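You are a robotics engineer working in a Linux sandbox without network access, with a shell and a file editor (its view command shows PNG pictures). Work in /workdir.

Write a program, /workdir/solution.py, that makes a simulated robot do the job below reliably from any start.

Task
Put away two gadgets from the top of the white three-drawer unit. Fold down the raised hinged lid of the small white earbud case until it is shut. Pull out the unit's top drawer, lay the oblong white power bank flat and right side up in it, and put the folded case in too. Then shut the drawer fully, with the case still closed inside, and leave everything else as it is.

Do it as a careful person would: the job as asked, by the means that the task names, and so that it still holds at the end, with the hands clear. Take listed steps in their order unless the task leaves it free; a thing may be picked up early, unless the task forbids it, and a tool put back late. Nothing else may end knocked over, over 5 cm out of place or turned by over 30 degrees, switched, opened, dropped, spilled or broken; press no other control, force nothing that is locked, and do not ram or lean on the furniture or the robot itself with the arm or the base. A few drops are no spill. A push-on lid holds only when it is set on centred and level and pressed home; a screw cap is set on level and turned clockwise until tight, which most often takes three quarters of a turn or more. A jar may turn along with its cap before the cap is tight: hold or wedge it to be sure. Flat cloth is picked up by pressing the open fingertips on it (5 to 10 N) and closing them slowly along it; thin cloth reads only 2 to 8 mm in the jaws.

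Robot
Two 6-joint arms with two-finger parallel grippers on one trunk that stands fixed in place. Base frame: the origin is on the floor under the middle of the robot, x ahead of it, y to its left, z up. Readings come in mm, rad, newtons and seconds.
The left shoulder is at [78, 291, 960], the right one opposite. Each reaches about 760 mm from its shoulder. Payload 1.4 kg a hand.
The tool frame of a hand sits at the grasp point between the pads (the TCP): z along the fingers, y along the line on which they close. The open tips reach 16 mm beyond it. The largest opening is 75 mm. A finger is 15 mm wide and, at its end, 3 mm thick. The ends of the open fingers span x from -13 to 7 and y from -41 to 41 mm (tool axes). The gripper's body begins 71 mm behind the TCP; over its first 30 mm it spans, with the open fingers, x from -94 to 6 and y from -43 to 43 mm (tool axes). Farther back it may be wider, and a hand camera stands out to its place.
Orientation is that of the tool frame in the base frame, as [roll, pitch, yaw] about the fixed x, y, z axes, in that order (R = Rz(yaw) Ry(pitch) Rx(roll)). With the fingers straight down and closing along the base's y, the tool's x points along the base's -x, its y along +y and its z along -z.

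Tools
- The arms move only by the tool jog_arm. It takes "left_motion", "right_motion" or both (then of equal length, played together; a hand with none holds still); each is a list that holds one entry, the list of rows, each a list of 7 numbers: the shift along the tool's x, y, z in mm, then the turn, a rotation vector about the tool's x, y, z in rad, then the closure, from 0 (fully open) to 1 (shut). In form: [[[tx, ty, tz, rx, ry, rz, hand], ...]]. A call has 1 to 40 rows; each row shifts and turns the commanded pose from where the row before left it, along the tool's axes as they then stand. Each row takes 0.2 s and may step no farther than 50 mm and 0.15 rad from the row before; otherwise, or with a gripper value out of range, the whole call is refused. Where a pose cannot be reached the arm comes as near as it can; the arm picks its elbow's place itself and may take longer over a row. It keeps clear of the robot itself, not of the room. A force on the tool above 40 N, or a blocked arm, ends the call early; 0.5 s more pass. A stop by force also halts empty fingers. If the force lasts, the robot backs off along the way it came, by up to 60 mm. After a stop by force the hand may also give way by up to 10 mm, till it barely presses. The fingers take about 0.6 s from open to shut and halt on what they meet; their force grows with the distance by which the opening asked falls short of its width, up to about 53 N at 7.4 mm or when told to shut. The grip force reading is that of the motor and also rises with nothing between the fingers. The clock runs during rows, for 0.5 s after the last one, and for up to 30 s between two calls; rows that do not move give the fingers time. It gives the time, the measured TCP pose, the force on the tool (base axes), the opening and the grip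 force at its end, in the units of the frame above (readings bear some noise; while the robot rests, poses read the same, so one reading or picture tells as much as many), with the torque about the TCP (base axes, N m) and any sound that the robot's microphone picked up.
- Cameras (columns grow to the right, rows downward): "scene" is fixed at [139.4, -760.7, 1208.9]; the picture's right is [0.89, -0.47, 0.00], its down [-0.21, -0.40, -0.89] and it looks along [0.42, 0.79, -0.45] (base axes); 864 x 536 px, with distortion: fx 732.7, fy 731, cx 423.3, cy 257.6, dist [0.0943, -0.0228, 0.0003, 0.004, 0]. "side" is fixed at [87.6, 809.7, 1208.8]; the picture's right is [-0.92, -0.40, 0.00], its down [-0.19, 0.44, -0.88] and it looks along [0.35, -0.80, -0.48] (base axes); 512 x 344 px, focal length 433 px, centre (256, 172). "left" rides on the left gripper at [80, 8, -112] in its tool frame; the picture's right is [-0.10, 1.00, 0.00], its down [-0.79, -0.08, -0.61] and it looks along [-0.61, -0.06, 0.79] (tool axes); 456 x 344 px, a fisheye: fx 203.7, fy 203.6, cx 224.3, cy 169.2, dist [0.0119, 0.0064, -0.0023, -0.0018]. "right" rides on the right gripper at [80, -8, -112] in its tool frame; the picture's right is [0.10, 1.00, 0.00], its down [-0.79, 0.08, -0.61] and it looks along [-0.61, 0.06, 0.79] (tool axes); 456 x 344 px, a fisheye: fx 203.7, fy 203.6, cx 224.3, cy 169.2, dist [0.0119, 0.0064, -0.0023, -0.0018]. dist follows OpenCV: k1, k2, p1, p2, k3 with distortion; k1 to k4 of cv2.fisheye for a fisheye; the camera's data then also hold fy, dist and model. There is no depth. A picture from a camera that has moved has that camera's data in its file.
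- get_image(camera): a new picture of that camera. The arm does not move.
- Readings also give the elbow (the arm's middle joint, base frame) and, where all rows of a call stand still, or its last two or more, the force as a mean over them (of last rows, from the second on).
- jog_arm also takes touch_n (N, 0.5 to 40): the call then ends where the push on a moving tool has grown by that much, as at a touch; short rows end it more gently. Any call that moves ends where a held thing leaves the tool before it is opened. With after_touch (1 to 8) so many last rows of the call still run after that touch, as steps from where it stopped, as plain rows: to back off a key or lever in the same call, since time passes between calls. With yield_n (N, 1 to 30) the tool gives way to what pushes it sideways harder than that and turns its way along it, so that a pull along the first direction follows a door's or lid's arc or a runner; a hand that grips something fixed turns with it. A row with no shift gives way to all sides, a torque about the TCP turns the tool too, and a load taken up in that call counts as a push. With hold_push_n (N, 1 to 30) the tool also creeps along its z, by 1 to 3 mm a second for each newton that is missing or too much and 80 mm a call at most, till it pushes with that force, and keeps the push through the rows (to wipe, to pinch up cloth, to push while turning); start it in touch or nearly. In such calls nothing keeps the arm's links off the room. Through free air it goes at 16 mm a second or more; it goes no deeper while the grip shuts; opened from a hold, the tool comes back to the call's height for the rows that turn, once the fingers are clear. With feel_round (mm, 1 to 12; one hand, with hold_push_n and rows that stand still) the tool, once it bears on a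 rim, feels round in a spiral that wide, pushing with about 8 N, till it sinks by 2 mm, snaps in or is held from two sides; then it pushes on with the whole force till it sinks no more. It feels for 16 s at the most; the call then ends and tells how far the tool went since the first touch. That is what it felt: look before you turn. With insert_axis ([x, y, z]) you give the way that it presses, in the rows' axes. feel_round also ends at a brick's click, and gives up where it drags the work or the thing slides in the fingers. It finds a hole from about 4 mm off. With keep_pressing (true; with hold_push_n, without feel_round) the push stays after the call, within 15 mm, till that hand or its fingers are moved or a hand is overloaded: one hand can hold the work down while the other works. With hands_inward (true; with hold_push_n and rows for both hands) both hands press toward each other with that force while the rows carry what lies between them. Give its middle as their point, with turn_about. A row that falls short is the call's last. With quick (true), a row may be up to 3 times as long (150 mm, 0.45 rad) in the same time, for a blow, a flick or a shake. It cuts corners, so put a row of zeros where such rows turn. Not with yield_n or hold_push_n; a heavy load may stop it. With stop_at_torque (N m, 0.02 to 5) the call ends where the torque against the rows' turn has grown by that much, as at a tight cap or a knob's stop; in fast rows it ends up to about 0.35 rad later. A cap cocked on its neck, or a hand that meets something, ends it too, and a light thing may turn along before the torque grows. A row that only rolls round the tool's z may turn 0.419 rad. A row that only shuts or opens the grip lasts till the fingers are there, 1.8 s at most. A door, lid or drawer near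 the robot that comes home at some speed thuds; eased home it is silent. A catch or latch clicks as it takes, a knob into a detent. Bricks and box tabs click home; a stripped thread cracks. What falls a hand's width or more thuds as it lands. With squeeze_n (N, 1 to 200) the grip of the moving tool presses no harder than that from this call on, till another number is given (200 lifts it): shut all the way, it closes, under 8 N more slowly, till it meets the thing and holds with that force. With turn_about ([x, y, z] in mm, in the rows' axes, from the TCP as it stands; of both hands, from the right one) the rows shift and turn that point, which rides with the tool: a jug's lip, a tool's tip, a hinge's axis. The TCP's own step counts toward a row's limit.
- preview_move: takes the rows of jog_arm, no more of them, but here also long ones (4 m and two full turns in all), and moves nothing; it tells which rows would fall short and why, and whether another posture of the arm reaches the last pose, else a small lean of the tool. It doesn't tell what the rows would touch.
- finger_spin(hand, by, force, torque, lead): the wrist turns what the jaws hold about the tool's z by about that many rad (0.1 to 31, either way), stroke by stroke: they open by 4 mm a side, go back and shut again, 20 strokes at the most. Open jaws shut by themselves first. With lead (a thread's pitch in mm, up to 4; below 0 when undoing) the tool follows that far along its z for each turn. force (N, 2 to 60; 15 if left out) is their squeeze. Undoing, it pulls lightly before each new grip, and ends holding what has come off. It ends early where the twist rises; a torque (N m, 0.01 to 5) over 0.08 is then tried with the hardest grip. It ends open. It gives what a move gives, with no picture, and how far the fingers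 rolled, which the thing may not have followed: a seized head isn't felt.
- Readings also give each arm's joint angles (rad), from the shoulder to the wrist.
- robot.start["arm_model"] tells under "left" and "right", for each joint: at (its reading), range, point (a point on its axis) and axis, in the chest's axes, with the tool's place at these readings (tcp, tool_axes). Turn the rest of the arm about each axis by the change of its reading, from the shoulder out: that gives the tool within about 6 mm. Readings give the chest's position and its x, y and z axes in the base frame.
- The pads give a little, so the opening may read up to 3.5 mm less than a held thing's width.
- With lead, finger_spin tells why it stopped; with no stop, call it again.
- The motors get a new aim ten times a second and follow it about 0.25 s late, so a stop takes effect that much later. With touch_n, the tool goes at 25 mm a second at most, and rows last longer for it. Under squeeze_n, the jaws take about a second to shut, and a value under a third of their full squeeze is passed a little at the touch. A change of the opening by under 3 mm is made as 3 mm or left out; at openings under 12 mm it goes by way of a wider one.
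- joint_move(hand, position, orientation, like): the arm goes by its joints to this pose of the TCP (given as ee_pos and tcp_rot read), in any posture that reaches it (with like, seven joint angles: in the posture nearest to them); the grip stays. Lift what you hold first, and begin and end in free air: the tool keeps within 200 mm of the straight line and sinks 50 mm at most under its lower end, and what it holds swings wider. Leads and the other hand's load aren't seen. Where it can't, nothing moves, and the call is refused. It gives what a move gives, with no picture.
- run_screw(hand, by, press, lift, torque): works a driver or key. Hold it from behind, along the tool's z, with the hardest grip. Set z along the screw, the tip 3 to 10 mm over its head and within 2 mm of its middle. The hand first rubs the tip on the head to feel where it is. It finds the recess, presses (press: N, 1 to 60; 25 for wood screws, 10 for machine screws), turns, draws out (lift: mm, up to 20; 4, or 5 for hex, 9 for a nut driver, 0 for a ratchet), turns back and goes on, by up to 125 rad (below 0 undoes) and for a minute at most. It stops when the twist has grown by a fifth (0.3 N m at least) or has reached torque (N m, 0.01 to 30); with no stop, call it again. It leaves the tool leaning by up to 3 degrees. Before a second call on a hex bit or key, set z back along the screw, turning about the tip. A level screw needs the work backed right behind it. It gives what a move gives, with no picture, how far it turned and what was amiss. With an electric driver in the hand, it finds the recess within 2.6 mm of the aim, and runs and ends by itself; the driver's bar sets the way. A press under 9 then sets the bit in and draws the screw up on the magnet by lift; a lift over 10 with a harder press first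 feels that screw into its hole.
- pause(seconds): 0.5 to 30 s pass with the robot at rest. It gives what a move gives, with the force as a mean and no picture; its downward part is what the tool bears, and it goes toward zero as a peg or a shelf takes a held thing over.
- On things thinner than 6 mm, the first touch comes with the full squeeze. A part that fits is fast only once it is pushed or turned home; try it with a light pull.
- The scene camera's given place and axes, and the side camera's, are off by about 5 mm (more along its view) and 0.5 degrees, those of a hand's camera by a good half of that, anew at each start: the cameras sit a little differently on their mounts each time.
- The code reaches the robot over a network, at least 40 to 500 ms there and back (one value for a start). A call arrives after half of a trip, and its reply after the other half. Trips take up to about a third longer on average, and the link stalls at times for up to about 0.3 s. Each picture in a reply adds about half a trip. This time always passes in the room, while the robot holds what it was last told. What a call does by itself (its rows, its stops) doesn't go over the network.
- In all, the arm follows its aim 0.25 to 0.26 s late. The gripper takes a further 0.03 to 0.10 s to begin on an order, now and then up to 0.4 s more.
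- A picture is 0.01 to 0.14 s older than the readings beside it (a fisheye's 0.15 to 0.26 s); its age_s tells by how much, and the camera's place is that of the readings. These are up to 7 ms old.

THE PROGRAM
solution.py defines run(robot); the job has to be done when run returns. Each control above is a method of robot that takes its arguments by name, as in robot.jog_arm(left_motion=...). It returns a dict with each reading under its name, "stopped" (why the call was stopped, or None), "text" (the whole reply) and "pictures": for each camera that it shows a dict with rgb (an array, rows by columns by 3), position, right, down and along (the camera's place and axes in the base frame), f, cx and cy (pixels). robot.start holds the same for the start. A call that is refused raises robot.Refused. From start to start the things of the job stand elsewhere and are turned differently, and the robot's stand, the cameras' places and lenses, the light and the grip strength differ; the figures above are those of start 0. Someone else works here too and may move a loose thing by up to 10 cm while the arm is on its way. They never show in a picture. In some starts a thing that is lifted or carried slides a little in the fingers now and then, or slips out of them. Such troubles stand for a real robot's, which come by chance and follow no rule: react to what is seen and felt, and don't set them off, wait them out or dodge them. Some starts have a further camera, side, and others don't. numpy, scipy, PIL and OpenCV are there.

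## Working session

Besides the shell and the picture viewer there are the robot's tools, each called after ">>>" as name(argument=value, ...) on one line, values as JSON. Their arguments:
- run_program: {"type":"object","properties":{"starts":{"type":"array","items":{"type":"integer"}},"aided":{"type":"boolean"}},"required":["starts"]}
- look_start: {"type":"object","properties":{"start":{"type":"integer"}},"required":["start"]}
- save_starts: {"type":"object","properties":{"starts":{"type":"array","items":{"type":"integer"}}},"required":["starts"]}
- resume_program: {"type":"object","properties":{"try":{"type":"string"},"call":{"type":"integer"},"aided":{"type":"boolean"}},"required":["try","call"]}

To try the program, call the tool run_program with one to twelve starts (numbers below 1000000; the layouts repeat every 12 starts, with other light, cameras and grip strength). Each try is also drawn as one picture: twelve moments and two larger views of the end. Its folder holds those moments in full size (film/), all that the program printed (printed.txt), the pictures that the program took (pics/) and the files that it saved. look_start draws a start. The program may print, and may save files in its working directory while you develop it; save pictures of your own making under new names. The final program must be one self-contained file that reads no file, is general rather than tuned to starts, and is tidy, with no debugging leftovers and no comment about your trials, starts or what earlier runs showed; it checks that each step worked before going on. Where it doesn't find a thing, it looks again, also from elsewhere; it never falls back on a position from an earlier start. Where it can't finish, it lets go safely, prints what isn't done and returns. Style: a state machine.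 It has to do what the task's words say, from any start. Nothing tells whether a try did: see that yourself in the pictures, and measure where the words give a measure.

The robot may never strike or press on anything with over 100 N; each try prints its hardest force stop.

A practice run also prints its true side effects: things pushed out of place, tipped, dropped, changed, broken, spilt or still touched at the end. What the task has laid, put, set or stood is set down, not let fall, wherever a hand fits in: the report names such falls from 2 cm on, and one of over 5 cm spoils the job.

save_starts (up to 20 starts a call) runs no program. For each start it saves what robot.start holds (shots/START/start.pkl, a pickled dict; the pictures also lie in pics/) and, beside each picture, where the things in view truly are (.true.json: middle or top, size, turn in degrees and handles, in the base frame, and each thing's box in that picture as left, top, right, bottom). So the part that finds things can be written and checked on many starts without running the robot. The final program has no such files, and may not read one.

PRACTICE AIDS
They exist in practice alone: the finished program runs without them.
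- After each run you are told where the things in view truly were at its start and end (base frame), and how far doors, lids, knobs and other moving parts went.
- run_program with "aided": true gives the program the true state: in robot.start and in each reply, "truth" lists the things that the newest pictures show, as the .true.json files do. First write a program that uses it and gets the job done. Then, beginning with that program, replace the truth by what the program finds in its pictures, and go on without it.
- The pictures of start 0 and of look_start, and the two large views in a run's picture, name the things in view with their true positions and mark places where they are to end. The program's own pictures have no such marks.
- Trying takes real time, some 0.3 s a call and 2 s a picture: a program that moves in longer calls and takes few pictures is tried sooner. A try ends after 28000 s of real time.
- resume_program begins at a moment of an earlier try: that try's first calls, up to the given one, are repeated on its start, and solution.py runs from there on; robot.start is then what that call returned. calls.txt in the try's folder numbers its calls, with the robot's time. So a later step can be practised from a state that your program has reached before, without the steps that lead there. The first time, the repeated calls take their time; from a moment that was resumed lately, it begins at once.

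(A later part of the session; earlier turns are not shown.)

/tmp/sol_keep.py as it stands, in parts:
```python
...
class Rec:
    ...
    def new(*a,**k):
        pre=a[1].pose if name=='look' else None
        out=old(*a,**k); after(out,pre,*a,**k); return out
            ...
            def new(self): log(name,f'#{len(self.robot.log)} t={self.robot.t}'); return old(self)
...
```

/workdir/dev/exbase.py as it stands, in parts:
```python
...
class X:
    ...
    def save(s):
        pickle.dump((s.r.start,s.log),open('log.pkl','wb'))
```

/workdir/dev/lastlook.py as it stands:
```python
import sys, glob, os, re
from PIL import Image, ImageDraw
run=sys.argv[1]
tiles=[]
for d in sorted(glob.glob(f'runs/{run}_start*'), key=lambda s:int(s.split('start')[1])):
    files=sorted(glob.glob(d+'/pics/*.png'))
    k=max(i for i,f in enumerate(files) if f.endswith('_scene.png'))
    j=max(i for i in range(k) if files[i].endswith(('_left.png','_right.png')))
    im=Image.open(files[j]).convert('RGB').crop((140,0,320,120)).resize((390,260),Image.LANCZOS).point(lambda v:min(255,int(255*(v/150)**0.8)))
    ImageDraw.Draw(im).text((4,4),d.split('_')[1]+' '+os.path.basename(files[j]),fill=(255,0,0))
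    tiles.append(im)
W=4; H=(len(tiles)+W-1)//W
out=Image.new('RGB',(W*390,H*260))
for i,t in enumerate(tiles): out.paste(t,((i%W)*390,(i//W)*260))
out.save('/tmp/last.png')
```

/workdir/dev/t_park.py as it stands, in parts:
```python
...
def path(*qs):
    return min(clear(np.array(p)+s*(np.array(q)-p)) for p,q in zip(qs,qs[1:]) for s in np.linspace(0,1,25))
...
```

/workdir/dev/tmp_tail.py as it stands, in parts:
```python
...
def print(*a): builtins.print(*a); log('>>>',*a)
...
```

>>> run_program(starts=[20005,35813,48612,150002,263019,371128,480666,590011,604820,715233,826450,937655], aided=false)

```text
start 20005: the program ran to its end; ended at 334 s after 169 calls; force stops 0; side effects: none; picture: runs/057_start20005/film.png
truly, at the start (base frame, mm): earbud case lid middle [619.0, 10.0, 741.0], turned to 100.0 degrees (shut 0.0, open 100.0); white unit top drawer middle [625.0, 81.0, 531.0], slid to 12.0 (shut 0.0, open 240.0); white power bank middle [600.0, 130.0, 707.0], turned -90.0 degrees; white unit top drawer top [688.0, 85.0, 464.0], turned -87.0 degrees; earbud case middle [590.0, 10.0, 709.0], turned -90.0 degrees; microphone arm lower link middle [673.0, -160.0, 990.0], turned to 0.6 degrees (shut -10.0, open 25.0); microphone arm swivel middle [665.0, -159.0, 788.0], turned to -0.0 degrees (shut -50.0, open 35.0); microphone cable middle [368.0, -218.0, 1267.0]; white gaming headset middle [735.0, -49.0, 783.0], turned -90.0 degrees; microphone cable to the interface middle [772.0, -193.0, 758.0]
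truly, at the end (base frame, mm): earbud case lid middle [660.0, 70.0, 485.0], turned to 0.2 degrees (shut 0.0, open 100.0); white unit top drawer middle [637.0, 82.0, 531.0], slid to -0.0 (shut 0.0, open 240.0); white unit top drawer top [700.0, 86.0, 464.0], turned -87.0 degrees; earbud case middle [660.0, 70.0, 473.0], turned -162.0 degrees; microphone cable middle [368.0, -218.0, 1267.0]; microphone arm swivel middle [665.0, -159.0, 788.0], turned to -0.0 degrees (shut -50.0, open 35.0); microphone arm lower link middle [673.0, -160.0, 990.0], turned to 0.6 degrees (shut -10.0, open 25.0); headphone plug middle [734.0, -376.0, 765.0], turned -88.0 degrees
truly, parts that move: earbud case lid turns from 0 (shut) to 100 (open) degrees: 100 at the start, -0 to 100 on the way, 0.2 at the end; white unit top drawer slides from 0 (shut) to 240 (open) mm: 12 at the start, -0 to 193.5 on the way, -0 at the end; microphone arm lower link turns from -10 (shut) to 25 (open) degrees: 0.6 at the start, 0.6 to 0.6 on the way, 0.6 at the end; microphone arm swivel turns from -50 (shut) to 35 (open) degrees: -0 at the start, -0 to -0 on the way, -0 at the end; audio interface monitor knob turns from 0 (shut) to 270 (open) degrees: 180 at the start, 180 to 180 on the way, 180 at the end; audio interface gain knob turns from 0 (shut) to 270 (open) degrees: 0 at the start, 0 to 0 on the way, 0 at the end; white unit middle drawer slides from 0 (shut) to 240 (open) mm: 0 at the start, 0 to 0 on the way, 0 at the end; white unit bottom drawer slides from 0 (shut) to 240 (open) mm: 0 at the start, 0 to 0 on the way, 0 at the end

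start 35813: the program ran to its end; ended at 390 s after 198 calls; force stops 0; side effects: none; picture: runs/057_start35813/film.png
truly, at the start (base frame, mm): earbud case lid middle [569.0, -40.0, 741.0], turned to 100.0 degrees (shut 0.0, open 100.0); white unit top drawer middle [575.0, 31.0, 531.0], slid to 12.0 (shut 0.0, open 240.0); white power bank middle [550.0, 80.0, 707.0], turned -90.0 degrees; white unit top drawer top [638.0, 35.0, 464.0], turned -87.0 degrees; earbud case middle [540.0, -40.0, 709.0], turned -90.0 degrees; microphone arm swivel middle [615.0, -209.0, 788.0], turned to -0.1 degrees (shut -50.0, open 35.0); microphone arm lower link middle [630.0, -210.0, 990.0], turned to 2.4 degrees (shut -10.0, open 25.0); white gaming headset middle [685.0, -99.0, 783.0], turned -90.0 degrees; microphone cable to the interface middle [722.0, -243.0, 758.0]; microphone cable middle [332.0, -264.0, 1276.0]; headphone plug middle [684.0, -426.0, 765.0], turned -88.0 degrees
truly, at the end (base frame, mm): earbud case lid middle [605.0, 60.0, 485.0], turned to -0.0 degrees (shut 0.0, open 100.0); white unit top drawer middle [587.0, 32.0, 531.0], slid to -0.0 (shut 0.0, open 240.0); white power bank middle [612.0, -86.0, 471.0], turned -86.0 degrees; white unit top drawer top [650.0, 36.0, 464.0], turned -87.0 degrees; earbud case middle [605.0, 60.0, 473.0], turned -11.0 degrees; microphone arm swivel middle [615.0, -209.0, 788.0], turned to -0.1 degrees (shut -50.0, open 35.0); microphone arm lower link middle [630.0, -210.0, 990.0], turned to 2.4 degrees (shut -10.0, open 25.0); microphone cable middle [332.0, -264.0, 1276.0]; headphone plug middle [684.0, -426.0, 765.0], turned -88.0 degrees; audio interface monitor knob middle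 [734.0, -406.0, 797.0], turned to 180.0 degrees (shut 0.0, open 270.0); microphone cable to the interface middle [722.0, -243.0, 758.0]
truly, parts that move: earbud case lid turns from 0 (shut) to 100 (open) degrees: 100 at the start, -0 to 100 on the way, -0 at the end; white unit top drawer slides from 0 (shut) to 240 (open) mm: 12 at the start, -0 to 222.9 on the way, -0 at the end; microphone arm swivel turns from -50 (shut) to 35 (open) degrees: -0.1 at the start, -0.1 to -0.1 on the way, -0.1 at the end; microphone arm lower link turns from -10 (shut) to 25 (open) degrees: 2.4 at the start, 2.4 to 2.4 on the way, 2.4 at the end; audio interface monitor knob turns from 0 (shut) to 270 (open) degrees: 180 at the start, 180 to 180 on the way, 180 at the end; audio interface gain knob turns from 0 (shut) to 270 (open) degrees: 0 at the start, 0 to 0 on the way, 0 at the end; white unit middle drawer slides from 0 (shut) to 240 (open) mm: 0 at the start, 0 to 0 on the way, 0 at the end; audio interface low cut key slides from 0 (shut) to 2 (open) mm: -0 at the start, -0 to -0 on the way, -0 at the end

start 48612: the program ran to its end; ended at 382 s after 166 calls; force stops 0; side effects: none; picture: runs/057_start48612/film.png
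truly, at the start (base frame, mm): earbud case lid middle [619.0, -40.0, 741.0], turned to 100.0 degrees (shut 0.0, open 100.0); white unit top drawer middle [625.0, 31.0, 531.0], slid to 12.0 (shut 0.0, open 240.0); white power bank middle [600.0, 80.0, 707.0], turned -90.0 degrees; white unit top drawer top [688.0, 35.0, 464.0], turned -87.0 degrees; earbud case middle [590.0, -40.0, 709.0], turned -90.0 degrees; microphone cable middle [362.0, -268.0, 1264.0]; microphone arm lower link middle [671.0, -211.0, 990.0], turned to -0.0 degrees (shut -10.0, open 25.0); microphone arm swivel middle [665.0, -209.0, 788.0], turned to 0.0 degrees (shut -50.0, open 35.0)
truly, at the end (base frame, mm): earbud case lid middle [657.0, 55.0, 485.0], turned to -0.0 degrees (shut 0.0, open 100.0); white unit top drawer middle [637.0, 32.0, 531.0], slid to 0.2 (shut 0.0, open 240.0); white power bank middle [650.0, -65.0, 471.0], turned -72.0 degrees; white unit top drawer top [700.0, 36.0, 464.0], turned -87.0 degrees; earbud case middle [657.0, 55.0, 473.0], turned -11.0 degrees; microphone arm swivel middle [665.0, -209.0, 788.0], turned to 0.0 degrees (shut -50.0, open 35.0); microphone cable middle [362.0, -268.0, 1264.0]; microphone arm lower link middle [671.0, -211.0, 990.0], turned to -0.0 degrees (shut -10.0, open 25.0); headphone plug middle [734.0, -426.0, 765.0], turned -88.0 degrees
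truly, parts that move: earbud case lid turns from 0 (shut) to 100 (open) degrees: 100 at the start, -0 to 100 on the way, -0 at the end; white unit top drawer slides from 0 (shut) to 240 (open) mm: 12 at the start, -0 to 204.3 on the way, 0.2 at the end; microphone arm lower link turns from -10 (shut) to 25 (open) degrees: -0 at the start, -0 to -0 on the way, -0 at the end; microphone arm swivel turns from -50 (shut) to 35 (open) degrees: 0 at the start, 0 to 0 on the way, 0 at the end; audio interface monitor knob turns from 0 (shut) to 270 (open) degrees: 180 at the start, 180 to 180 on the way, 180 at the end; audio interface gain knob turns from 0 (shut) to 270 (open) degrees: 0 at the start, 0 to 0 on the way, 0 at the end; white unit middle drawer slides from 0 (shut) to 240 (open) mm: 0 at the start, 0 to 0 on the way, 0 at the end; white unit bottom drawer slides from 0 (shut) to 240 (open) mm: 0 at the start, 0 to 0 on the way, 0 at the end

start 150002: the program ran to its end; ended at 457 s after 211 calls; force stops 0; side effects: none; picture: runs/057_start150002/film.png
truly, at the start (base frame, mm): earbud case lid middle [619.0, -40.0, 741.0], turned to 100.0 degrees (shut 0.0, open 100.0); white unit top drawer middle [625.0, 31.0, 531.0], slid to 12.0 (shut 0.0, open 240.0); white power bank middle [600.0, 80.0, 707.0], turned -90.0 degrees; white unit top drawer top [688.0, 35.0, 464.0], turned -87.0 degrees; earbud case middle [590.0, -40.0, 709.0], turned -90.0 degrees; microphone arm lower link middle [671.0, -211.0, 990.0], turned to -0.0 degrees (shut -10.0, open 25.0); microphone arm swivel middle [665.0, -209.0, 788.0], turned to 0.0 degrees (shut -50.0, open 35.0); headset cable middle [768.0, 83.0, 705.0]
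truly, at the end (base frame, mm): white unit top drawer middle [637.0, 32.0, 531.0], slid to -0.0 (shut 0.0, open 240.0); white power bank middle [640.0, -58.0, 471.0], turned -65.0 degrees; white unit top drawer top [700.0, 36.0, 464.0], turned -87.0 degrees; earbud case middle [646.0, 67.0, 478.0], turned -101.0 degrees; microphone arm lower link middle [671.0, -211.0, 990.0], turned to -0.0 degrees (shut -10.0, open 25.0); microphone arm swivel middle [665.0, -209.0, 788.0], turned to 0.0 degrees (shut -50.0, open 35.0); headphone plug middle [734.0, -426.0, 765.0], turned -88.0 degrees
truly, parts that move: earbud case lid turns from 0 (shut) to 100 (open) degrees: 100 at the start, -0 to 100 on the way, -0 at the end; white unit top drawer slides from 0 (shut) to 240 (open) mm: 12 at the start, -0 to 229 on the way, -0 at the end; microphone arm lower link turns from -10 (shut) to 25 (open) degrees: -0 at the start, -0 to -0 on the way, -0 at the end; microphone arm swivel turns from -50 (shut) to 35 (open) degrees: 0 at the start, 0 to 0 on the way, 0 at the end; audio interface dim key slides from 0 (shut) to 2 (open) mm: -0 at the start, -0 to -0 on the way, -0 at the end; audio interface low cut key slides from 0 (shut) to 2 (open) mm: -0 at the start, -0 to -0 on the way, -0 at the end; audio interface mute key slides from 0 (shut) to 2 (open) mm: -0 at the start, -0 to -0 on the way, -0 at the end; audio interface phantom key slides from 0 (shut) to 2 (open) mm: -0 at the start, -0 to -0 on the way, -0 at the end
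LAY: the right arm was stopped: stopped in row 11 (right hand): the held thing left the tool; the commanded pose is now the measured one

start 263019: the program ran to its end; ended at 320 s after 155 calls; force stops 0; side effects: none; picture: runs/057_start263019/film.png
truly, at the start (base frame, mm): earbud case lid middle [619.0, -40.0, 741.0], turned to 100.0 degrees (shut 0.0, open 100.0); white unit top drawer middle [625.0, 31.0, 531.0], slid to 12.0 (shut 0.0, open 240.0); white power bank middle [600.0, 80.0, 707.0], turned -90.0 degrees; white unit top drawer top [688.0, 35.0, 464.0], turned -86.0 degrees; earbud case middle [590.0, -40.0, 709.0], turned -90.0 degrees; microphone cable middle [362.0, -268.0, 1264.0]; microphone arm lower link middle [671.0, -210.0, 990.0], turned to -0.0 degrees (shut -10.0, open 25.0)
truly, at the end (base frame, mm): earbud case lid middle [644.0, 70.0, 485.0], turned to -0.0 degrees (shut 0.0, open 100.0); white unit top drawer middle [637.0, 32.0, 531.0], slid to -0.0 (shut 0.0, open 240.0); white power bank middle [644.0, -60.0, 471.0], turned -72.0 degrees; white unit top drawer top [700.0, 36.0, 464.0], turned -86.0 degrees; earbud case middle [644.0, 70.0, 473.0], turned -11.0 degrees; microphone cable middle [362.0, -268.0, 1264.0]; microphone arm lower link middle [671.0, -210.0, 990.0], turned to -0.0 degrees (shut -10.0, open 25.0); microphone arm swivel middle [665.0, -209.0, 788.0], turned to 0.0 degrees (shut -50.0, open 35.0); headphone plug middle [734.0, -426.0, 765.0], turned -88.0 degrees
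truly, parts that move: earbud case lid turns from 0 (shut) to 100 (open) degrees: 100 at the start, -0 to 100 on the way, -0 at the end; white unit top drawer slides from 0 (shut) to 240 (open) mm: 12 at the start, -0 to 197.9 on the way, -0 at the end; microphone arm lower link turns from -10 (shut) to 25 (open) degrees: -0 at the start, -0 to -0 on the way, -0 at the end; microphone arm swivel turns from -50 (shut) to 35 (open) degrees: 0 at the start, 0 to 0 on the way, 0 at the end; audio interface dim key slides from 0 (shut) to 2 (open) mm: -0 at the start, -0 to -0 on the way, -0 at the end; audio interface low cut key slides from 0 (shut) to 2 (open) mm: -0 at the start, -0 to -0 on the way, -0 at the end; audio interface mute key slides from 0 (shut) to 2 (open) mm: -0 at the start, -0 to -0 on the way, -0 at the end; audio interface phantom key slides from 0 (shut) to 2 (open) mm: -0 at the start, -0 to -0 on the way, -0 at the end

start 371128: the program ran to its end; ended at 336 s after 170 calls; force stops 0; side effects: none; picture: runs/057_start371128/film.png
truly, at the start (base frame, mm): earbud case lid middle [619.0, -40.0, 741.0], turned to 100.0 degrees (shut 0.0, open 100.0); white unit top drawer middle [625.0, 31.0, 531.0], slid to 12.0 (shut 0.0, open 240.0); white power bank middle [600.0, 80.0, 707.0], turned -90.0 degrees; white unit top drawer top [688.0, 35.0, 464.0], turned -87.0 degrees; earbud case middle [590.0, -40.0, 709.0], turned -90.0 degrees; microphone arm lower link middle [673.0, -210.0, 990.0], turned to 0.6 degrees (shut -10.0, open 25.0); microphone arm swivel middle [665.0, -209.0, 788.0], turned to 0.0 degrees (shut -50.0, open 35.0); white gaming headset middle [735.0, -99.0, 783.0], turned -90.0 degrees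; microphone cable to the interface middle [772.0, -243.0, 758.0]
truly, at the end (base frame, mm): earbud case lid middle [639.0, 49.0, 485.0], turned to -0.0 degrees (shut 0.0, open 100.0); white unit top drawer middle [637.0, 32.0, 531.0], slid to -0.0 (shut 0.0, open 240.0); white power bank middle [660.0, -66.0, 471.0], turned -73.0 degrees; white unit top drawer top [700.0, 36.0, 464.0], turned -87.0 degrees; earbud case middle [639.0, 49.0, 473.0], turned -10.0 degrees; microphone arm swivel middle [665.0, -209.0, 788.0], turned to 0.0 degrees (shut -50.0, open 35.0); microphone arm lower link middle [673.0, -210.0, 990.0], turned to 0.6 degrees (shut -10.0, open 25.0); headphone plug middle [734.0, -426.0, 765.0], turned -88.0 degrees
truly, parts that move: earbud case lid turns from 0 (shut) to 100 (open) degrees: 100 at the start, -0 to 100 on the way, -0 at the end; white unit top drawer slides from 0 (shut) to 240 (open) mm: 12 at the start, -0 to 193.6 on the way, -0 at the end; microphone arm lower link turns from -10 (shut) to 25 (open) degrees: 0.6 at the start, 0.6 to 0.6 on the way, 0.6 at the end; microphone arm swivel turns from -50 (shut) to 35 (open) degrees: 0 at the start, 0 to 0 on the way, 0 at the end; audio interface monitor knob turns from 0 (shut) to 270 (open) degrees: 180 at the start, 180 to 180 on the way, 180 at the end; audio interface gain knob turns from 0 (shut) to 270 (open) degrees: 0 at the start, 0 to 0 on the way, 0 at the end; white unit middle drawer slides from 0 (shut) to 240 (open) mm: 0 at the start, 0 to 0 on the way, 0 at the end; white unit bottom drawer slides from 0 (shut) to 240 (open) mm: 0 at the start, 0 to 0 on the way, 0 at the end
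PICK: the power bank is not where it was

start 480666: the program ran to its end; ended at 411 s after 173 calls; force stops 0; side effects: none; picture: runs/057_start480666/film.png
truly, at the start (base frame, mm): earbud case lid middle [619.0, -40.0, 741.0], turned to 100.0 degrees (shut 0.0, open 100.0); white unit top drawer middle [625.0, 31.0, 531.0], slid to 12.0 (shut 0.0, open 240.0); white power bank middle [600.0, 80.0, 707.0], turned -90.0 degrees; white unit top drawer top [688.0, 35.0, 464.0], turned -87.0 degrees; earbud case middle [590.0, -40.0, 709.0], turned -90.0 degrees; microphone cable middle [362.0, -268.0, 1264.0]; microphone arm lower link middle [671.0, -211.0, 990.0], turned to -0.0 degrees (shut -10.0, open 25.0); microphone arm swivel middle [665.0, -209.0, 788.0], turned to 0.0 degrees (shut -50.0, open 35.0); headset cable middle [768.0, 83.0, 705.0]
truly, at the end (base frame, mm): earbud case lid middle [646.0, 51.0, 485.0], turned to -0.0 degrees (shut 0.0, open 100.0); white unit top drawer middle [637.0, 32.0, 531.0], slid to -0.0 (shut 0.0, open 240.0); white unit top drawer top [700.0, 36.0, 464.0], turned -87.0 degrees; earbud case middle [646.0, 51.0, 473.0], turned -10.0 degrees; microphone cable middle [362.0, -268.0, 1264.0]; microphone arm swivel middle [665.0, -209.0, 788.0], turned to 0.0 degrees (shut -50.0, open 35.0); microphone arm lower link middle [671.0, -211.0, 990.0], turned to -0.0 degrees (shut -10.0, open 25.0); headphone plug middle [734.0, -426.0, 765.0], turned -88.0 degrees
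truly, parts that move: earbud case lid turns from 0 (shut) to 100 (open) degrees: 100 at the start, -0 to 100 on the way, -0 at the end; white unit top drawer slides from 0 (shut) to 240 (open) mm: 12 at the start, 0 to 204.4 on the way, -0 at the end; microphone arm lower link turns from -10 (shut) to 25 (open) degrees: -0 at the start, -0 to -0 on the way, -0 at the end; microphone arm swivel turns from -50 (shut) to 35 (open) degrees: 0 at the start, 0 to 0 on the way, 0 at the end; audio interface monitor knob turns from 0 (shut) to 270 (open) degrees: 180 at the start, 180 to 180 on the way, 180 at the end; audio interface gain knob turns from 0 (shut) to 270 (open) degrees: 0 at the start, 0 to 0 on the way, 0 at the end; white unit middle drawer slides from 0 (shut) to 240 (open) mm: 0 at the start, 0 to 0 on the way, 0 at the end; white unit bottom drawer slides from 0 (shut) to 240 (open) mm: 0 at the start, 0 to 0 on the way, 0 at the end

start 590011: the program ran to its end; ended at 349 s after 158 calls; force stops 0; side effects: none; picture: runs/057_start590011/film.png
truly, at the start (base frame, mm): earbud case lid middle [619.0, -40.0, 741.0], turned to 100.0 degrees (shut 0.0, open 100.0); white unit top drawer middle [625.0, 31.0, 531.0], slid to 12.0 (shut 0.0, open 240.0); white power bank middle [600.0, 80.0, 707.0], turned -90.0 degrees; white unit top drawer top [688.0, 35.0, 464.0], turned -87.0 degrees; earbud case middle [590.0, -40.0, 709.0], turned -90.0 degrees; microphone arm lower link middle [671.0, -211.0, 990.0], turned to -0.0 degrees (shut -10.0, open 25.0); microphone arm swivel middle [665.0, -209.0, 788.0], turned to 0.0 degrees (shut -50.0, open 35.0); microphone cable middle [362.0, -268.0, 1264.0]; white gaming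 headset middle [735.0, -99.0, 783.0], turned -90.0 degrees; microphone cable to the interface middle [772.0, -243.0, 758.0]
truly, at the end (base frame, mm): earbud case lid middle [647.0, 75.0, 485.0], turned to -0.0 degrees (shut 0.0, open 100.0); white unit top drawer middle [637.0, 32.0, 531.0], slid to -0.0 (shut 0.0, open 240.0); white power bank middle [646.0, -59.0, 471.0], turned -72.0 degrees; white unit top drawer top [700.0, 36.0, 464.0], turned -87.0 degrees; earbud case middle [647.0, 75.0, 473.0], turned -10.0 degrees; microphone cable middle [362.0, -268.0, 1264.0]; microphone arm swivel middle [665.0, -209.0, 788.0], turned to 0.0 degrees (shut -50.0, open 35.0); microphone arm lower link middle [671.0, -211.0, 990.0], turned to -0.0 degrees (shut -10.0, open 25.0); headphone plug middle [734.0, -426.0, 765.0], turned -88.0 degrees
truly, parts that move: earbud case lid turns from 0 (shut) to 100 (open) degrees: 100 at the start, -0 to 100 on the way, -0 at the end; white unit top drawer slides from 0 (shut) to 240 (open) mm: 12 at the start, -0 to 198.1 on the way, -0 at the end; microphone arm lower link turns from -10 (shut) to 25 (open) degrees: -0 at the start, -0 to -0 on the way, -0 at the end; microphone arm swivel turns from -50 (shut) to 35 (open) degrees: 0 at the start, 0 to 0 on the way, 0 at the end; audio interface dim key slides from 0 (shut) to 2 (open) mm: -0 at the start, -0 to -0 on the way, -0 at the end; audio interface low cut key slides from 0 (shut) to 2 (open) mm: -0 at the start, -0 to -0 on the way, -0 at the end; audio interface mute key slides from 0 (shut) to 2 (open) mm: -0 at the start, -0 to -0 on the way, -0 at the end; audio interface phantom key slides from 0 (shut) to 2 (open) mm: -0 at the start, -0 to -0 on the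 way, -0 at the end

start 604820: the program ran to its end; ended at 312 s after 155 calls; force stops 0; side effects: none; picture: runs/057_start604820/film.png
truly, at the start (base frame, mm): earbud case lid middle [619.0, -40.0, 741.0], turned to 100.0 degrees (shut 0.0, open 100.0); white unit top drawer middle [625.0, 31.0, 531.0], slid to 12.0 (shut 0.0, open 240.0); white power bank middle [600.0, 80.0, 707.0], turned -90.0 degrees; white unit top drawer top [688.0, 35.0, 464.0], turned -87.0 degrees; earbud case middle [590.0, -40.0, 709.0], turned -90.0 degrees; microphone arm lower link middle [671.0, -211.0, 990.0], turned to -0.0 degrees (shut -10.0, open 25.0); microphone arm swivel middle [665.0, -209.0, 788.0], turned to 0.0 degrees (shut -50.0, open 35.0)
truly, at the end (base frame, mm): earbud case lid middle [651.0, 71.0, 485.0], turned to -0.0 degrees (shut 0.0, open 100.0); white unit top drawer middle [637.0, 32.0, 531.0], slid to -0.0 (shut 0.0, open 240.0); white power bank middle [653.0, -61.0, 471.0], turned -72.0 degrees; white unit top drawer top [700.0, 36.0, 464.0], turned -87.0 degrees; earbud case middle [651.0, 71.0, 473.0], turned -11.0 degrees; microphone arm swivel middle [665.0, -209.0, 788.0], turned to 0.0 degrees (shut -50.0, open 35.0); microphone arm lower link middle [671.0, -211.0, 990.0], turned to -0.0 degrees (shut -10.0, open 25.0); headphone plug middle [734.0, -426.0, 765.0], turned -88.0 degrees
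truly, parts that move: earbud case lid turns from 0 (shut) to 100 (open) degrees: 100 at the start, -0 to 100 on the way, -0 at the end; white unit top drawer slides from 0 (shut) to 240 (open) mm: 12 at the start, -0 to 205.4 on the way, -0 at the end; microphone arm lower link turns from -10 (shut) to 25 (open) degrees: -0 at the start, -0 to -0 on the way, -0 at the end; microphone arm swivel turns from -50 (shut) to 35 (open) degrees: 0 at the start, 0 to 0 on the way, 0 at the end; audio interface dim key slides from 0 (shut) to 2 (open) mm: -0 at the start, -0 to -0 on the way, -0 at the end; audio interface low cut key slides from 0 (shut) to 2 (open) mm: -0 at the start, -0 to -0 on the way, -0 at the end; audio interface mute key slides from 0 (shut) to 2 (open) mm: -0 at the start, -0 to -0 on the way, -0 at the end; audio interface phantom key slides from 0 (shut) to 2 (open) mm: -0 at the start, -0 to -0 on the way, -0 at the end

start 715233: the program ran to its end; ended at 357 s after 171 calls; force stops 0; side effects: none; picture: runs/057_start715233/film.png
truly, at the start (base frame, mm): earbud case lid middle [619.0, -40.0, 741.0], turned to 100.0 degrees (shut 0.0, open 100.0); white unit top drawer middle [625.0, 31.0, 531.0], slid to 12.0 (shut 0.0, open 240.0); white power bank middle [600.0, 80.0, 707.0], turned -90.0 degrees; white unit top drawer top [688.0, 35.0, 464.0], turned -87.0 degrees; earbud case middle [590.0, -40.0, 709.0], turned -90.0 degrees; microphone cable middle [362.0, -268.0, 1264.0]; microphone arm lower link middle [671.0, -211.0, 990.0], turned to -0.0 degrees (shut -10.0, open 25.0); microphone arm swivel middle [665.0, -209.0, 788.0], turned to 0.0 degrees (shut -50.0, open 35.0)
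truly, at the end (base frame, mm): earbud case lid middle [657.0, 77.0, 485.0], turned to -0.0 degrees (shut 0.0, open 100.0); white unit top drawer middle [637.0, 32.0, 531.0], slid to -0.0 (shut 0.0, open 240.0); white power bank middle [648.0, -57.0, 471.0], turned -72.0 degrees; white unit top drawer top [700.0, 36.0, 464.0], turned -87.0 degrees; earbud case middle [657.0, 77.0, 473.0], turned -11.0 degrees; microphone cable middle [362.0, -268.0, 1264.0]; microphone arm swivel middle [665.0, -209.0, 788.0], turned to 0.0 degrees (shut -50.0, open 35.0); microphone arm lower link middle [671.0, -211.0, 990.0], turned to -0.0 degrees (shut -10.0, open 25.0); headphone plug middle [734.0, -426.0, 765.0], turned -88.0 degrees
truly, parts that move: earbud case lid turns from 0 (shut) to 100 (open) degrees: 100 at the start, -0 to 100 on the way, -0 at the end; white unit top drawer slides from 0 (shut) to 240 (open) mm: 12 at the start, -0 to 204.3 on the way, -0 at the end; microphone arm lower link turns from -10 (shut) to 25 (open) degrees: -0 at the start, -0 to -0 on the way, -0 at the end; microphone arm swivel turns from -50 (shut) to 35 (open) degrees: 0 at the start, 0 to 0 on the way, 0 at the end; audio interface monitor knob turns from 0 (shut) to 270 (open) degrees: 180 at the start, 180 to 180 on the way, 180 at the end; audio interface gain knob turns from 0 (shut) to 270 (open) degrees: 0 at the start, 0 to 0 on the way, 0 at the end; white unit middle drawer slides from 0 (shut) to 240 (open) mm: 0 at the start, 0 to 0 on the way, 0 at the end; metronome release switch turns from -7 (shut) to 7 (open) degrees: -7 at the start, -7 to -7 on the way, -7 at the end
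PICK: the power bank is not where it was

start 826450: the program ran to its end; ended at 309 s after 155 calls; force stops 0; side effects: none; picture: runs/057_start826450/film.png
truly, at the start (base frame, mm): earbud case lid middle [619.0, -40.0, 741.0], turned to 100.0 degrees (shut 0.0, open 100.0); white unit top drawer middle [625.0, 31.0, 531.0], slid to 12.0 (shut 0.0, open 240.0); white power bank middle [600.0, 80.0, 707.0], turned -90.0 degrees; white unit top drawer top [688.0, 35.0, 464.0], turned -87.0 degrees; earbud case middle [590.0, -40.0, 709.0], turned -90.0 degrees; microphone cable middle [362.0, -268.0, 1264.0]; microphone arm lower link middle [671.0, -211.0, 990.0], turned to -0.0 degrees (shut -10.0, open 25.0); microphone arm swivel middle [665.0, -209.0, 788.0], turned to 0.0 degrees (shut -50.0, open 35.0); headset cable middle [768.0, 83.0, 705.0]
truly, at the end (base frame, mm): earbud case lid middle [652.0, 49.0, 485.0], turned to -0.0 degrees (shut 0.0, open 100.0); white unit top drawer middle [637.0, 32.0, 531.0], slid to -0.0 (shut 0.0, open 240.0); white power bank middle [655.0, -57.0, 471.0], turned -72.0 degrees; earbud case middle [652.0, 49.0, 473.0], turned -15.0 degrees; microphone cable middle [362.0, -268.0, 1264.0]; microphone arm lower link middle [671.0, -211.0, 990.0], turned to -0.0 degrees (shut -10.0, open 25.0); microphone arm swivel middle [665.0, -209.0, 788.0], turned to 0.0 degrees (shut -50.0, open 35.0); headphone plug middle [734.0, -426.0, 765.0], turned -88.0 degrees
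truly, parts that move: earbud case lid turns from 0 (shut) to 100 (open) degrees: 100 at the start, -0 to 100 on the way, -0 at the end; white unit top drawer slides from 0 (shut) to 240 (open) mm: 12 at the start, -0 to 218 on the way, -0 at the end; microphone arm lower link turns from -10 (shut) to 25 (open) degrees: -0 at the start, -0 to -0 on the way, -0 at the end; microphone arm swivel turns from -50 (shut) to 35 (open) degrees: 0 at the start, 0 to 0 on the way, 0 at the end; audio interface monitor knob turns from 0 (shut) to 270 (open) degrees: 180 at the start, 180 to 180 on the way, 180 at the end; audio interface gain knob turns from 0 (shut) to 270 (open) degrees: 0 at the start, 0 to 0 on the way, 0 at the end; white unit middle drawer slides from 0 (shut) to 240 (open) mm: 0 at the start, 0 to 0 on the way, 0 at the end; white unit bottom drawer slides from 0 (shut) to 240 (open) mm: 0 at the start, 0 to 0 on the way, 0 at the end

start 937655: the program ran to its end; ended at 407 s after 167 calls; force stops 0; side effects: none; picture: runs/057_start937655/film.png
truly, at the start (base frame, mm): earbud case lid middle [619.0, -40.0, 741.0], turned to 100.0 degrees (shut 0.0, open 100.0); white unit top drawer middle [625.0, 31.0, 531.0], slid to 12.0 (shut 0.0, open 240.0); white power bank middle [600.0, 80.0, 707.0], turned -90.0 degrees; white unit top drawer top [688.0, 35.0, 464.0], turned -87.0 degrees; earbud case middle [590.0, -40.0, 709.0], turned -90.0 degrees; microphone cable middle [362.0, -268.0, 1264.0]; microphone arm lower link middle [671.0, -211.0, 990.0], turned to -0.0 degrees (shut -10.0, open 25.0); microphone arm swivel middle [665.0, -209.0, 788.0], turned to 0.0 degrees (shut -50.0, open 35.0)
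truly, at the end (base frame, mm): earbud case lid middle [647.0, 73.0, 485.0], turned to -0.0 degrees (shut 0.0, open 100.0); white unit top drawer middle [637.0, 32.0, 531.0], slid to 0.2 (shut 0.0, open 240.0); white power bank middle [649.0, -60.0, 471.0], turned -73.0 degrees; white unit top drawer top [700.0, 36.0, 464.0], turned -87.0 degrees; earbud case middle [647.0, 73.0, 473.0], turned -11.0 degrees; microphone cable middle [362.0, -268.0, 1264.0]; microphone arm swivel middle [665.0, -209.0, 788.0], turned to 0.0 degrees (shut -50.0, open 35.0); microphone arm lower link middle [671.0, -211.0, 990.0], turned to -0.0 degrees (shut -10.0, open 25.0); headphone plug middle [734.0, -426.0, 765.0], turned -88.0 degrees
truly, parts that move: earbud case lid turns from 0 (shut) to 100 (open) degrees: 100 at the start, -0 to 100 on the way, -0 at the end; white unit top drawer slides from 0 (shut) to 240 (open) mm: 12 at the start, -0 to 206 on the way, 0.2 at the end; microphone arm lower link turns from -10 (shut) to 25 (open) degrees: -0 at the start, -0 to -0 on the way, -0 at the end; microphone arm swivel turns from -50 (shut) to 35 (open) degrees: 0 at the start, 0 to 0 on the way, 0 at the end; audio interface monitor knob turns from 0 (shut) to 270 (open) degrees: 180 at the start, 180 to 180 on the way, 180 at the end; audio interface gain knob turns from 0 (shut) to 270 (open) degrees: 0 at the start, 0 to 0 on the way, 0 at the end; white unit middle drawer slides from 0 (shut) to 240 (open) mm: 0 at the start, 0 to 0 on the way, 0 at the end; white unit bottom drawer slides from 0 (shut) to 240 (open) mm: 0 at the start, 0 to 0 on the way, 0 at the end
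```

```bash
cd /workdir; python3 dev/lastlook.py 057; python3 - <<'EOF'
from PIL import Image, ImageDraw
import glob,os
fs=[f for f in sorted(glob.glob('/workdir/runs/057_start150002/pics/*.png')) if f.endswith(('_left.png','_right.png'))]
print([os.path.basename(f) for f in fs])
fs=fs[-18:-2]
out=Image.new('RGB',(4*380,4*287))
for i,f in enumerate(fs):
    im=Image.open(f).convert('RGB').resize((380,287)).point(lambda v:min(255,int(255*(v/190)**0.7)))
    ImageDraw.Draw(im).text((4,4),os.path.basename(f),fill=(255,255,0)); out.paste(im,((i%4)*380,(i//4)*287))
out.save('/tmp/seq.png')
EOF
```

```text
['000_left.png', '000_right.png', '006_right.png', '013_right.png', '018_right.png', '031_right.png', '038_right.png', '042_right.png', '057_right.png', '063_right.png', '073_left.png', '078_left.png', '083_left.png', '089_left.png', '092_left.png', '096_left.png', '109_left.png', '119_right.png', '123_right.png', '129_right.png', '138_right.png', '148_left.png', '152_left.png', '164_left.png', '169_left.png', '178_right.png', '182_right.png', '187_right.png', '192_right.png', '195_right.png', '207_right.png', '217_left.png', '220_left.png', '237_left.png', '243_left.png']
```

View /tmp/last.png

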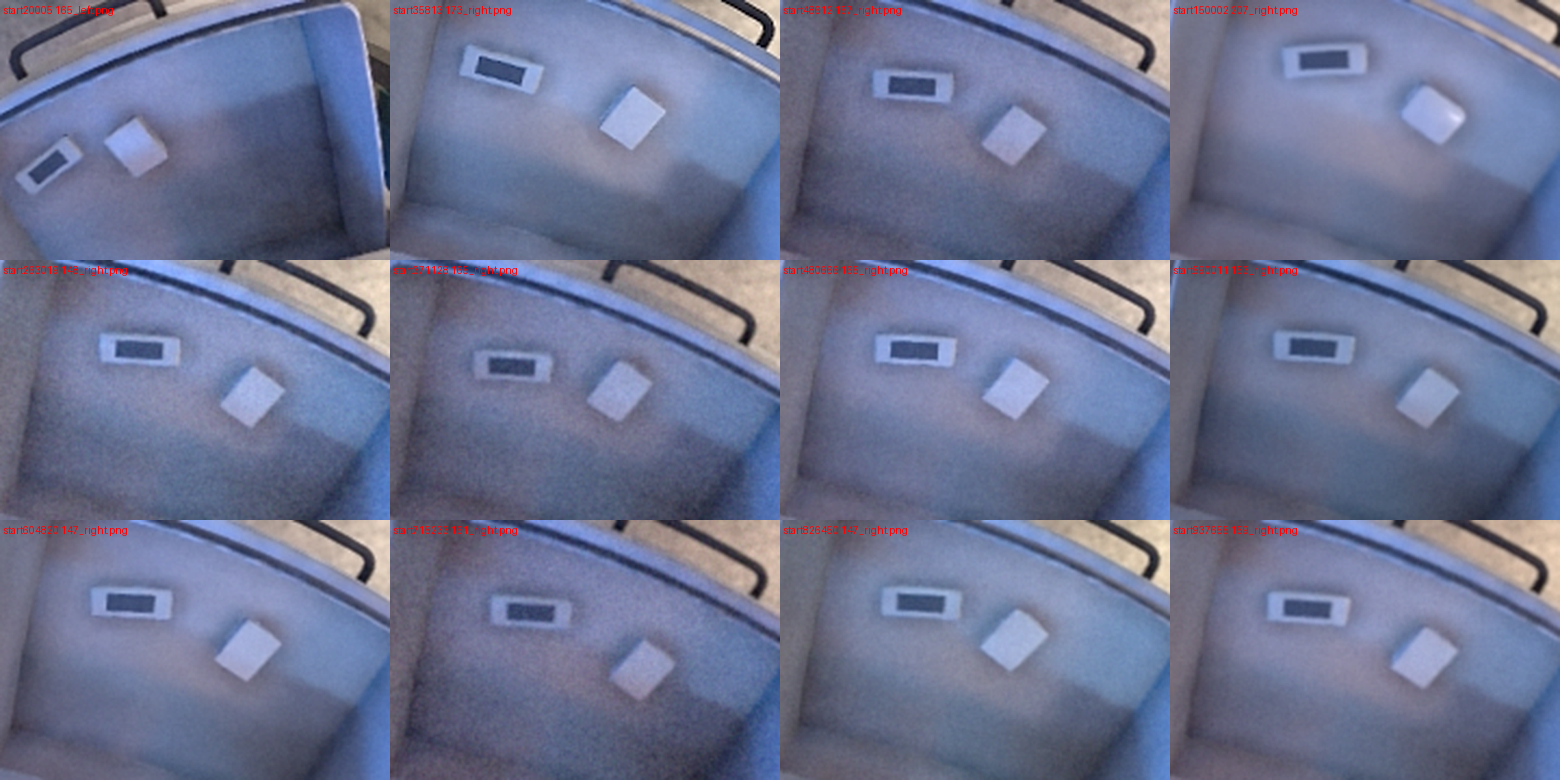

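View /tmp/seq.png

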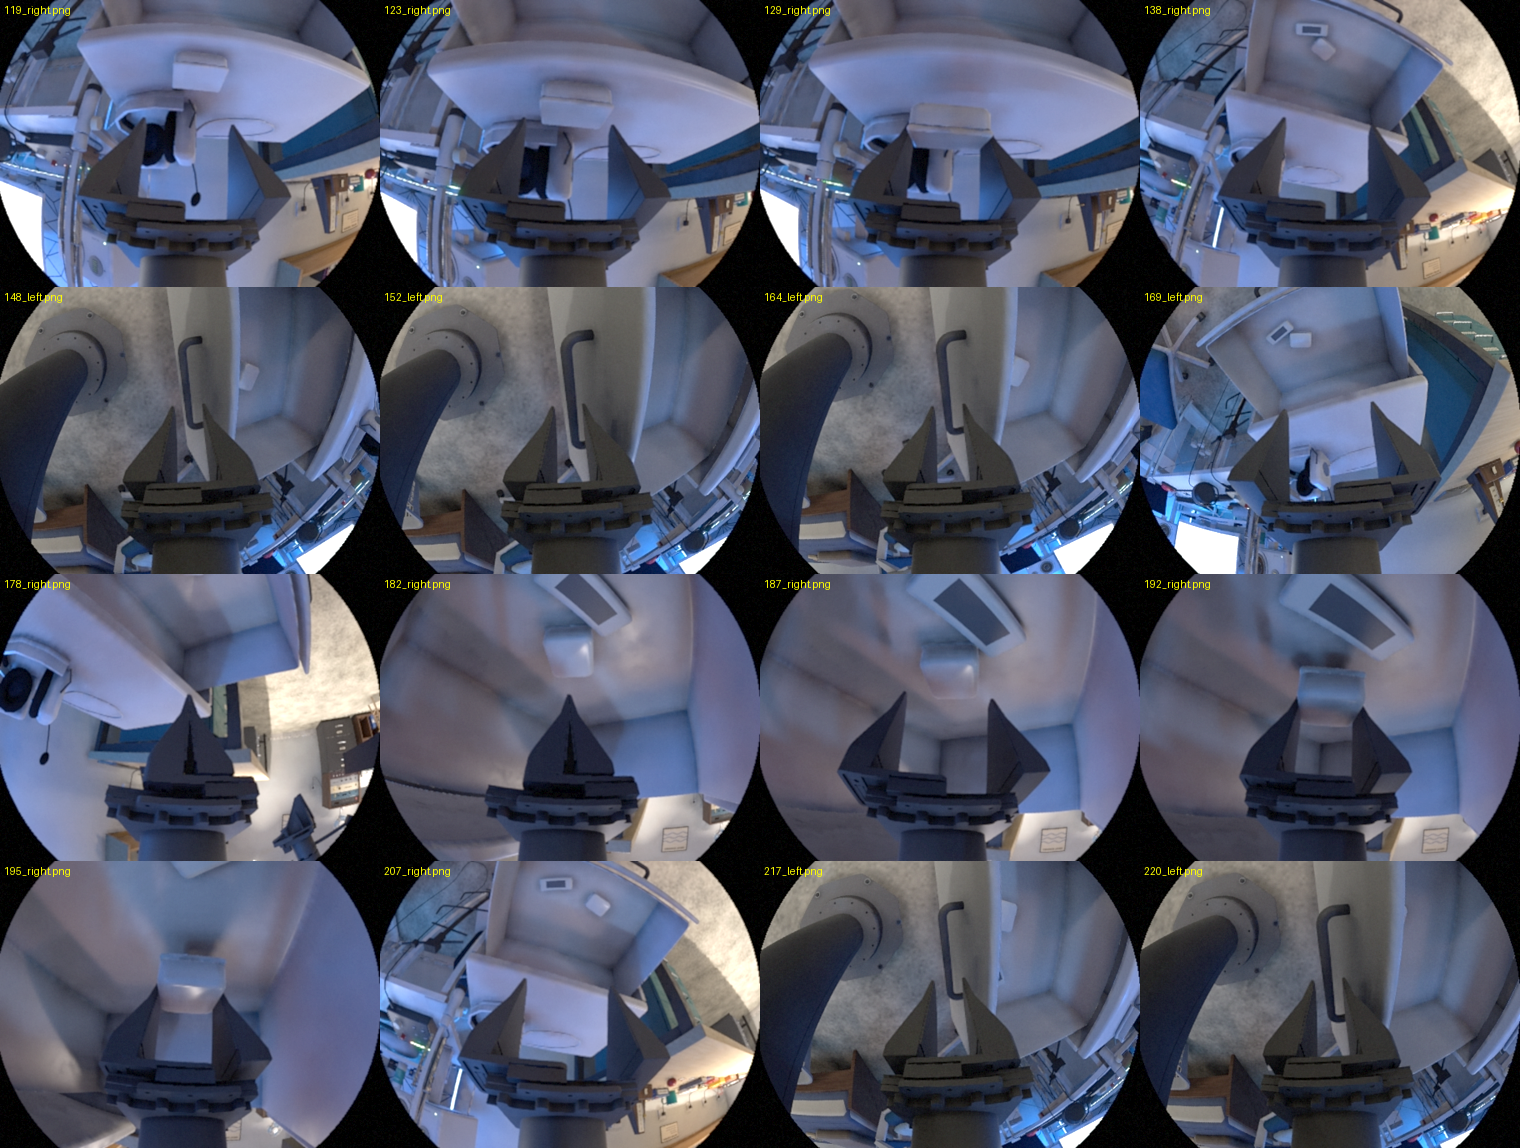

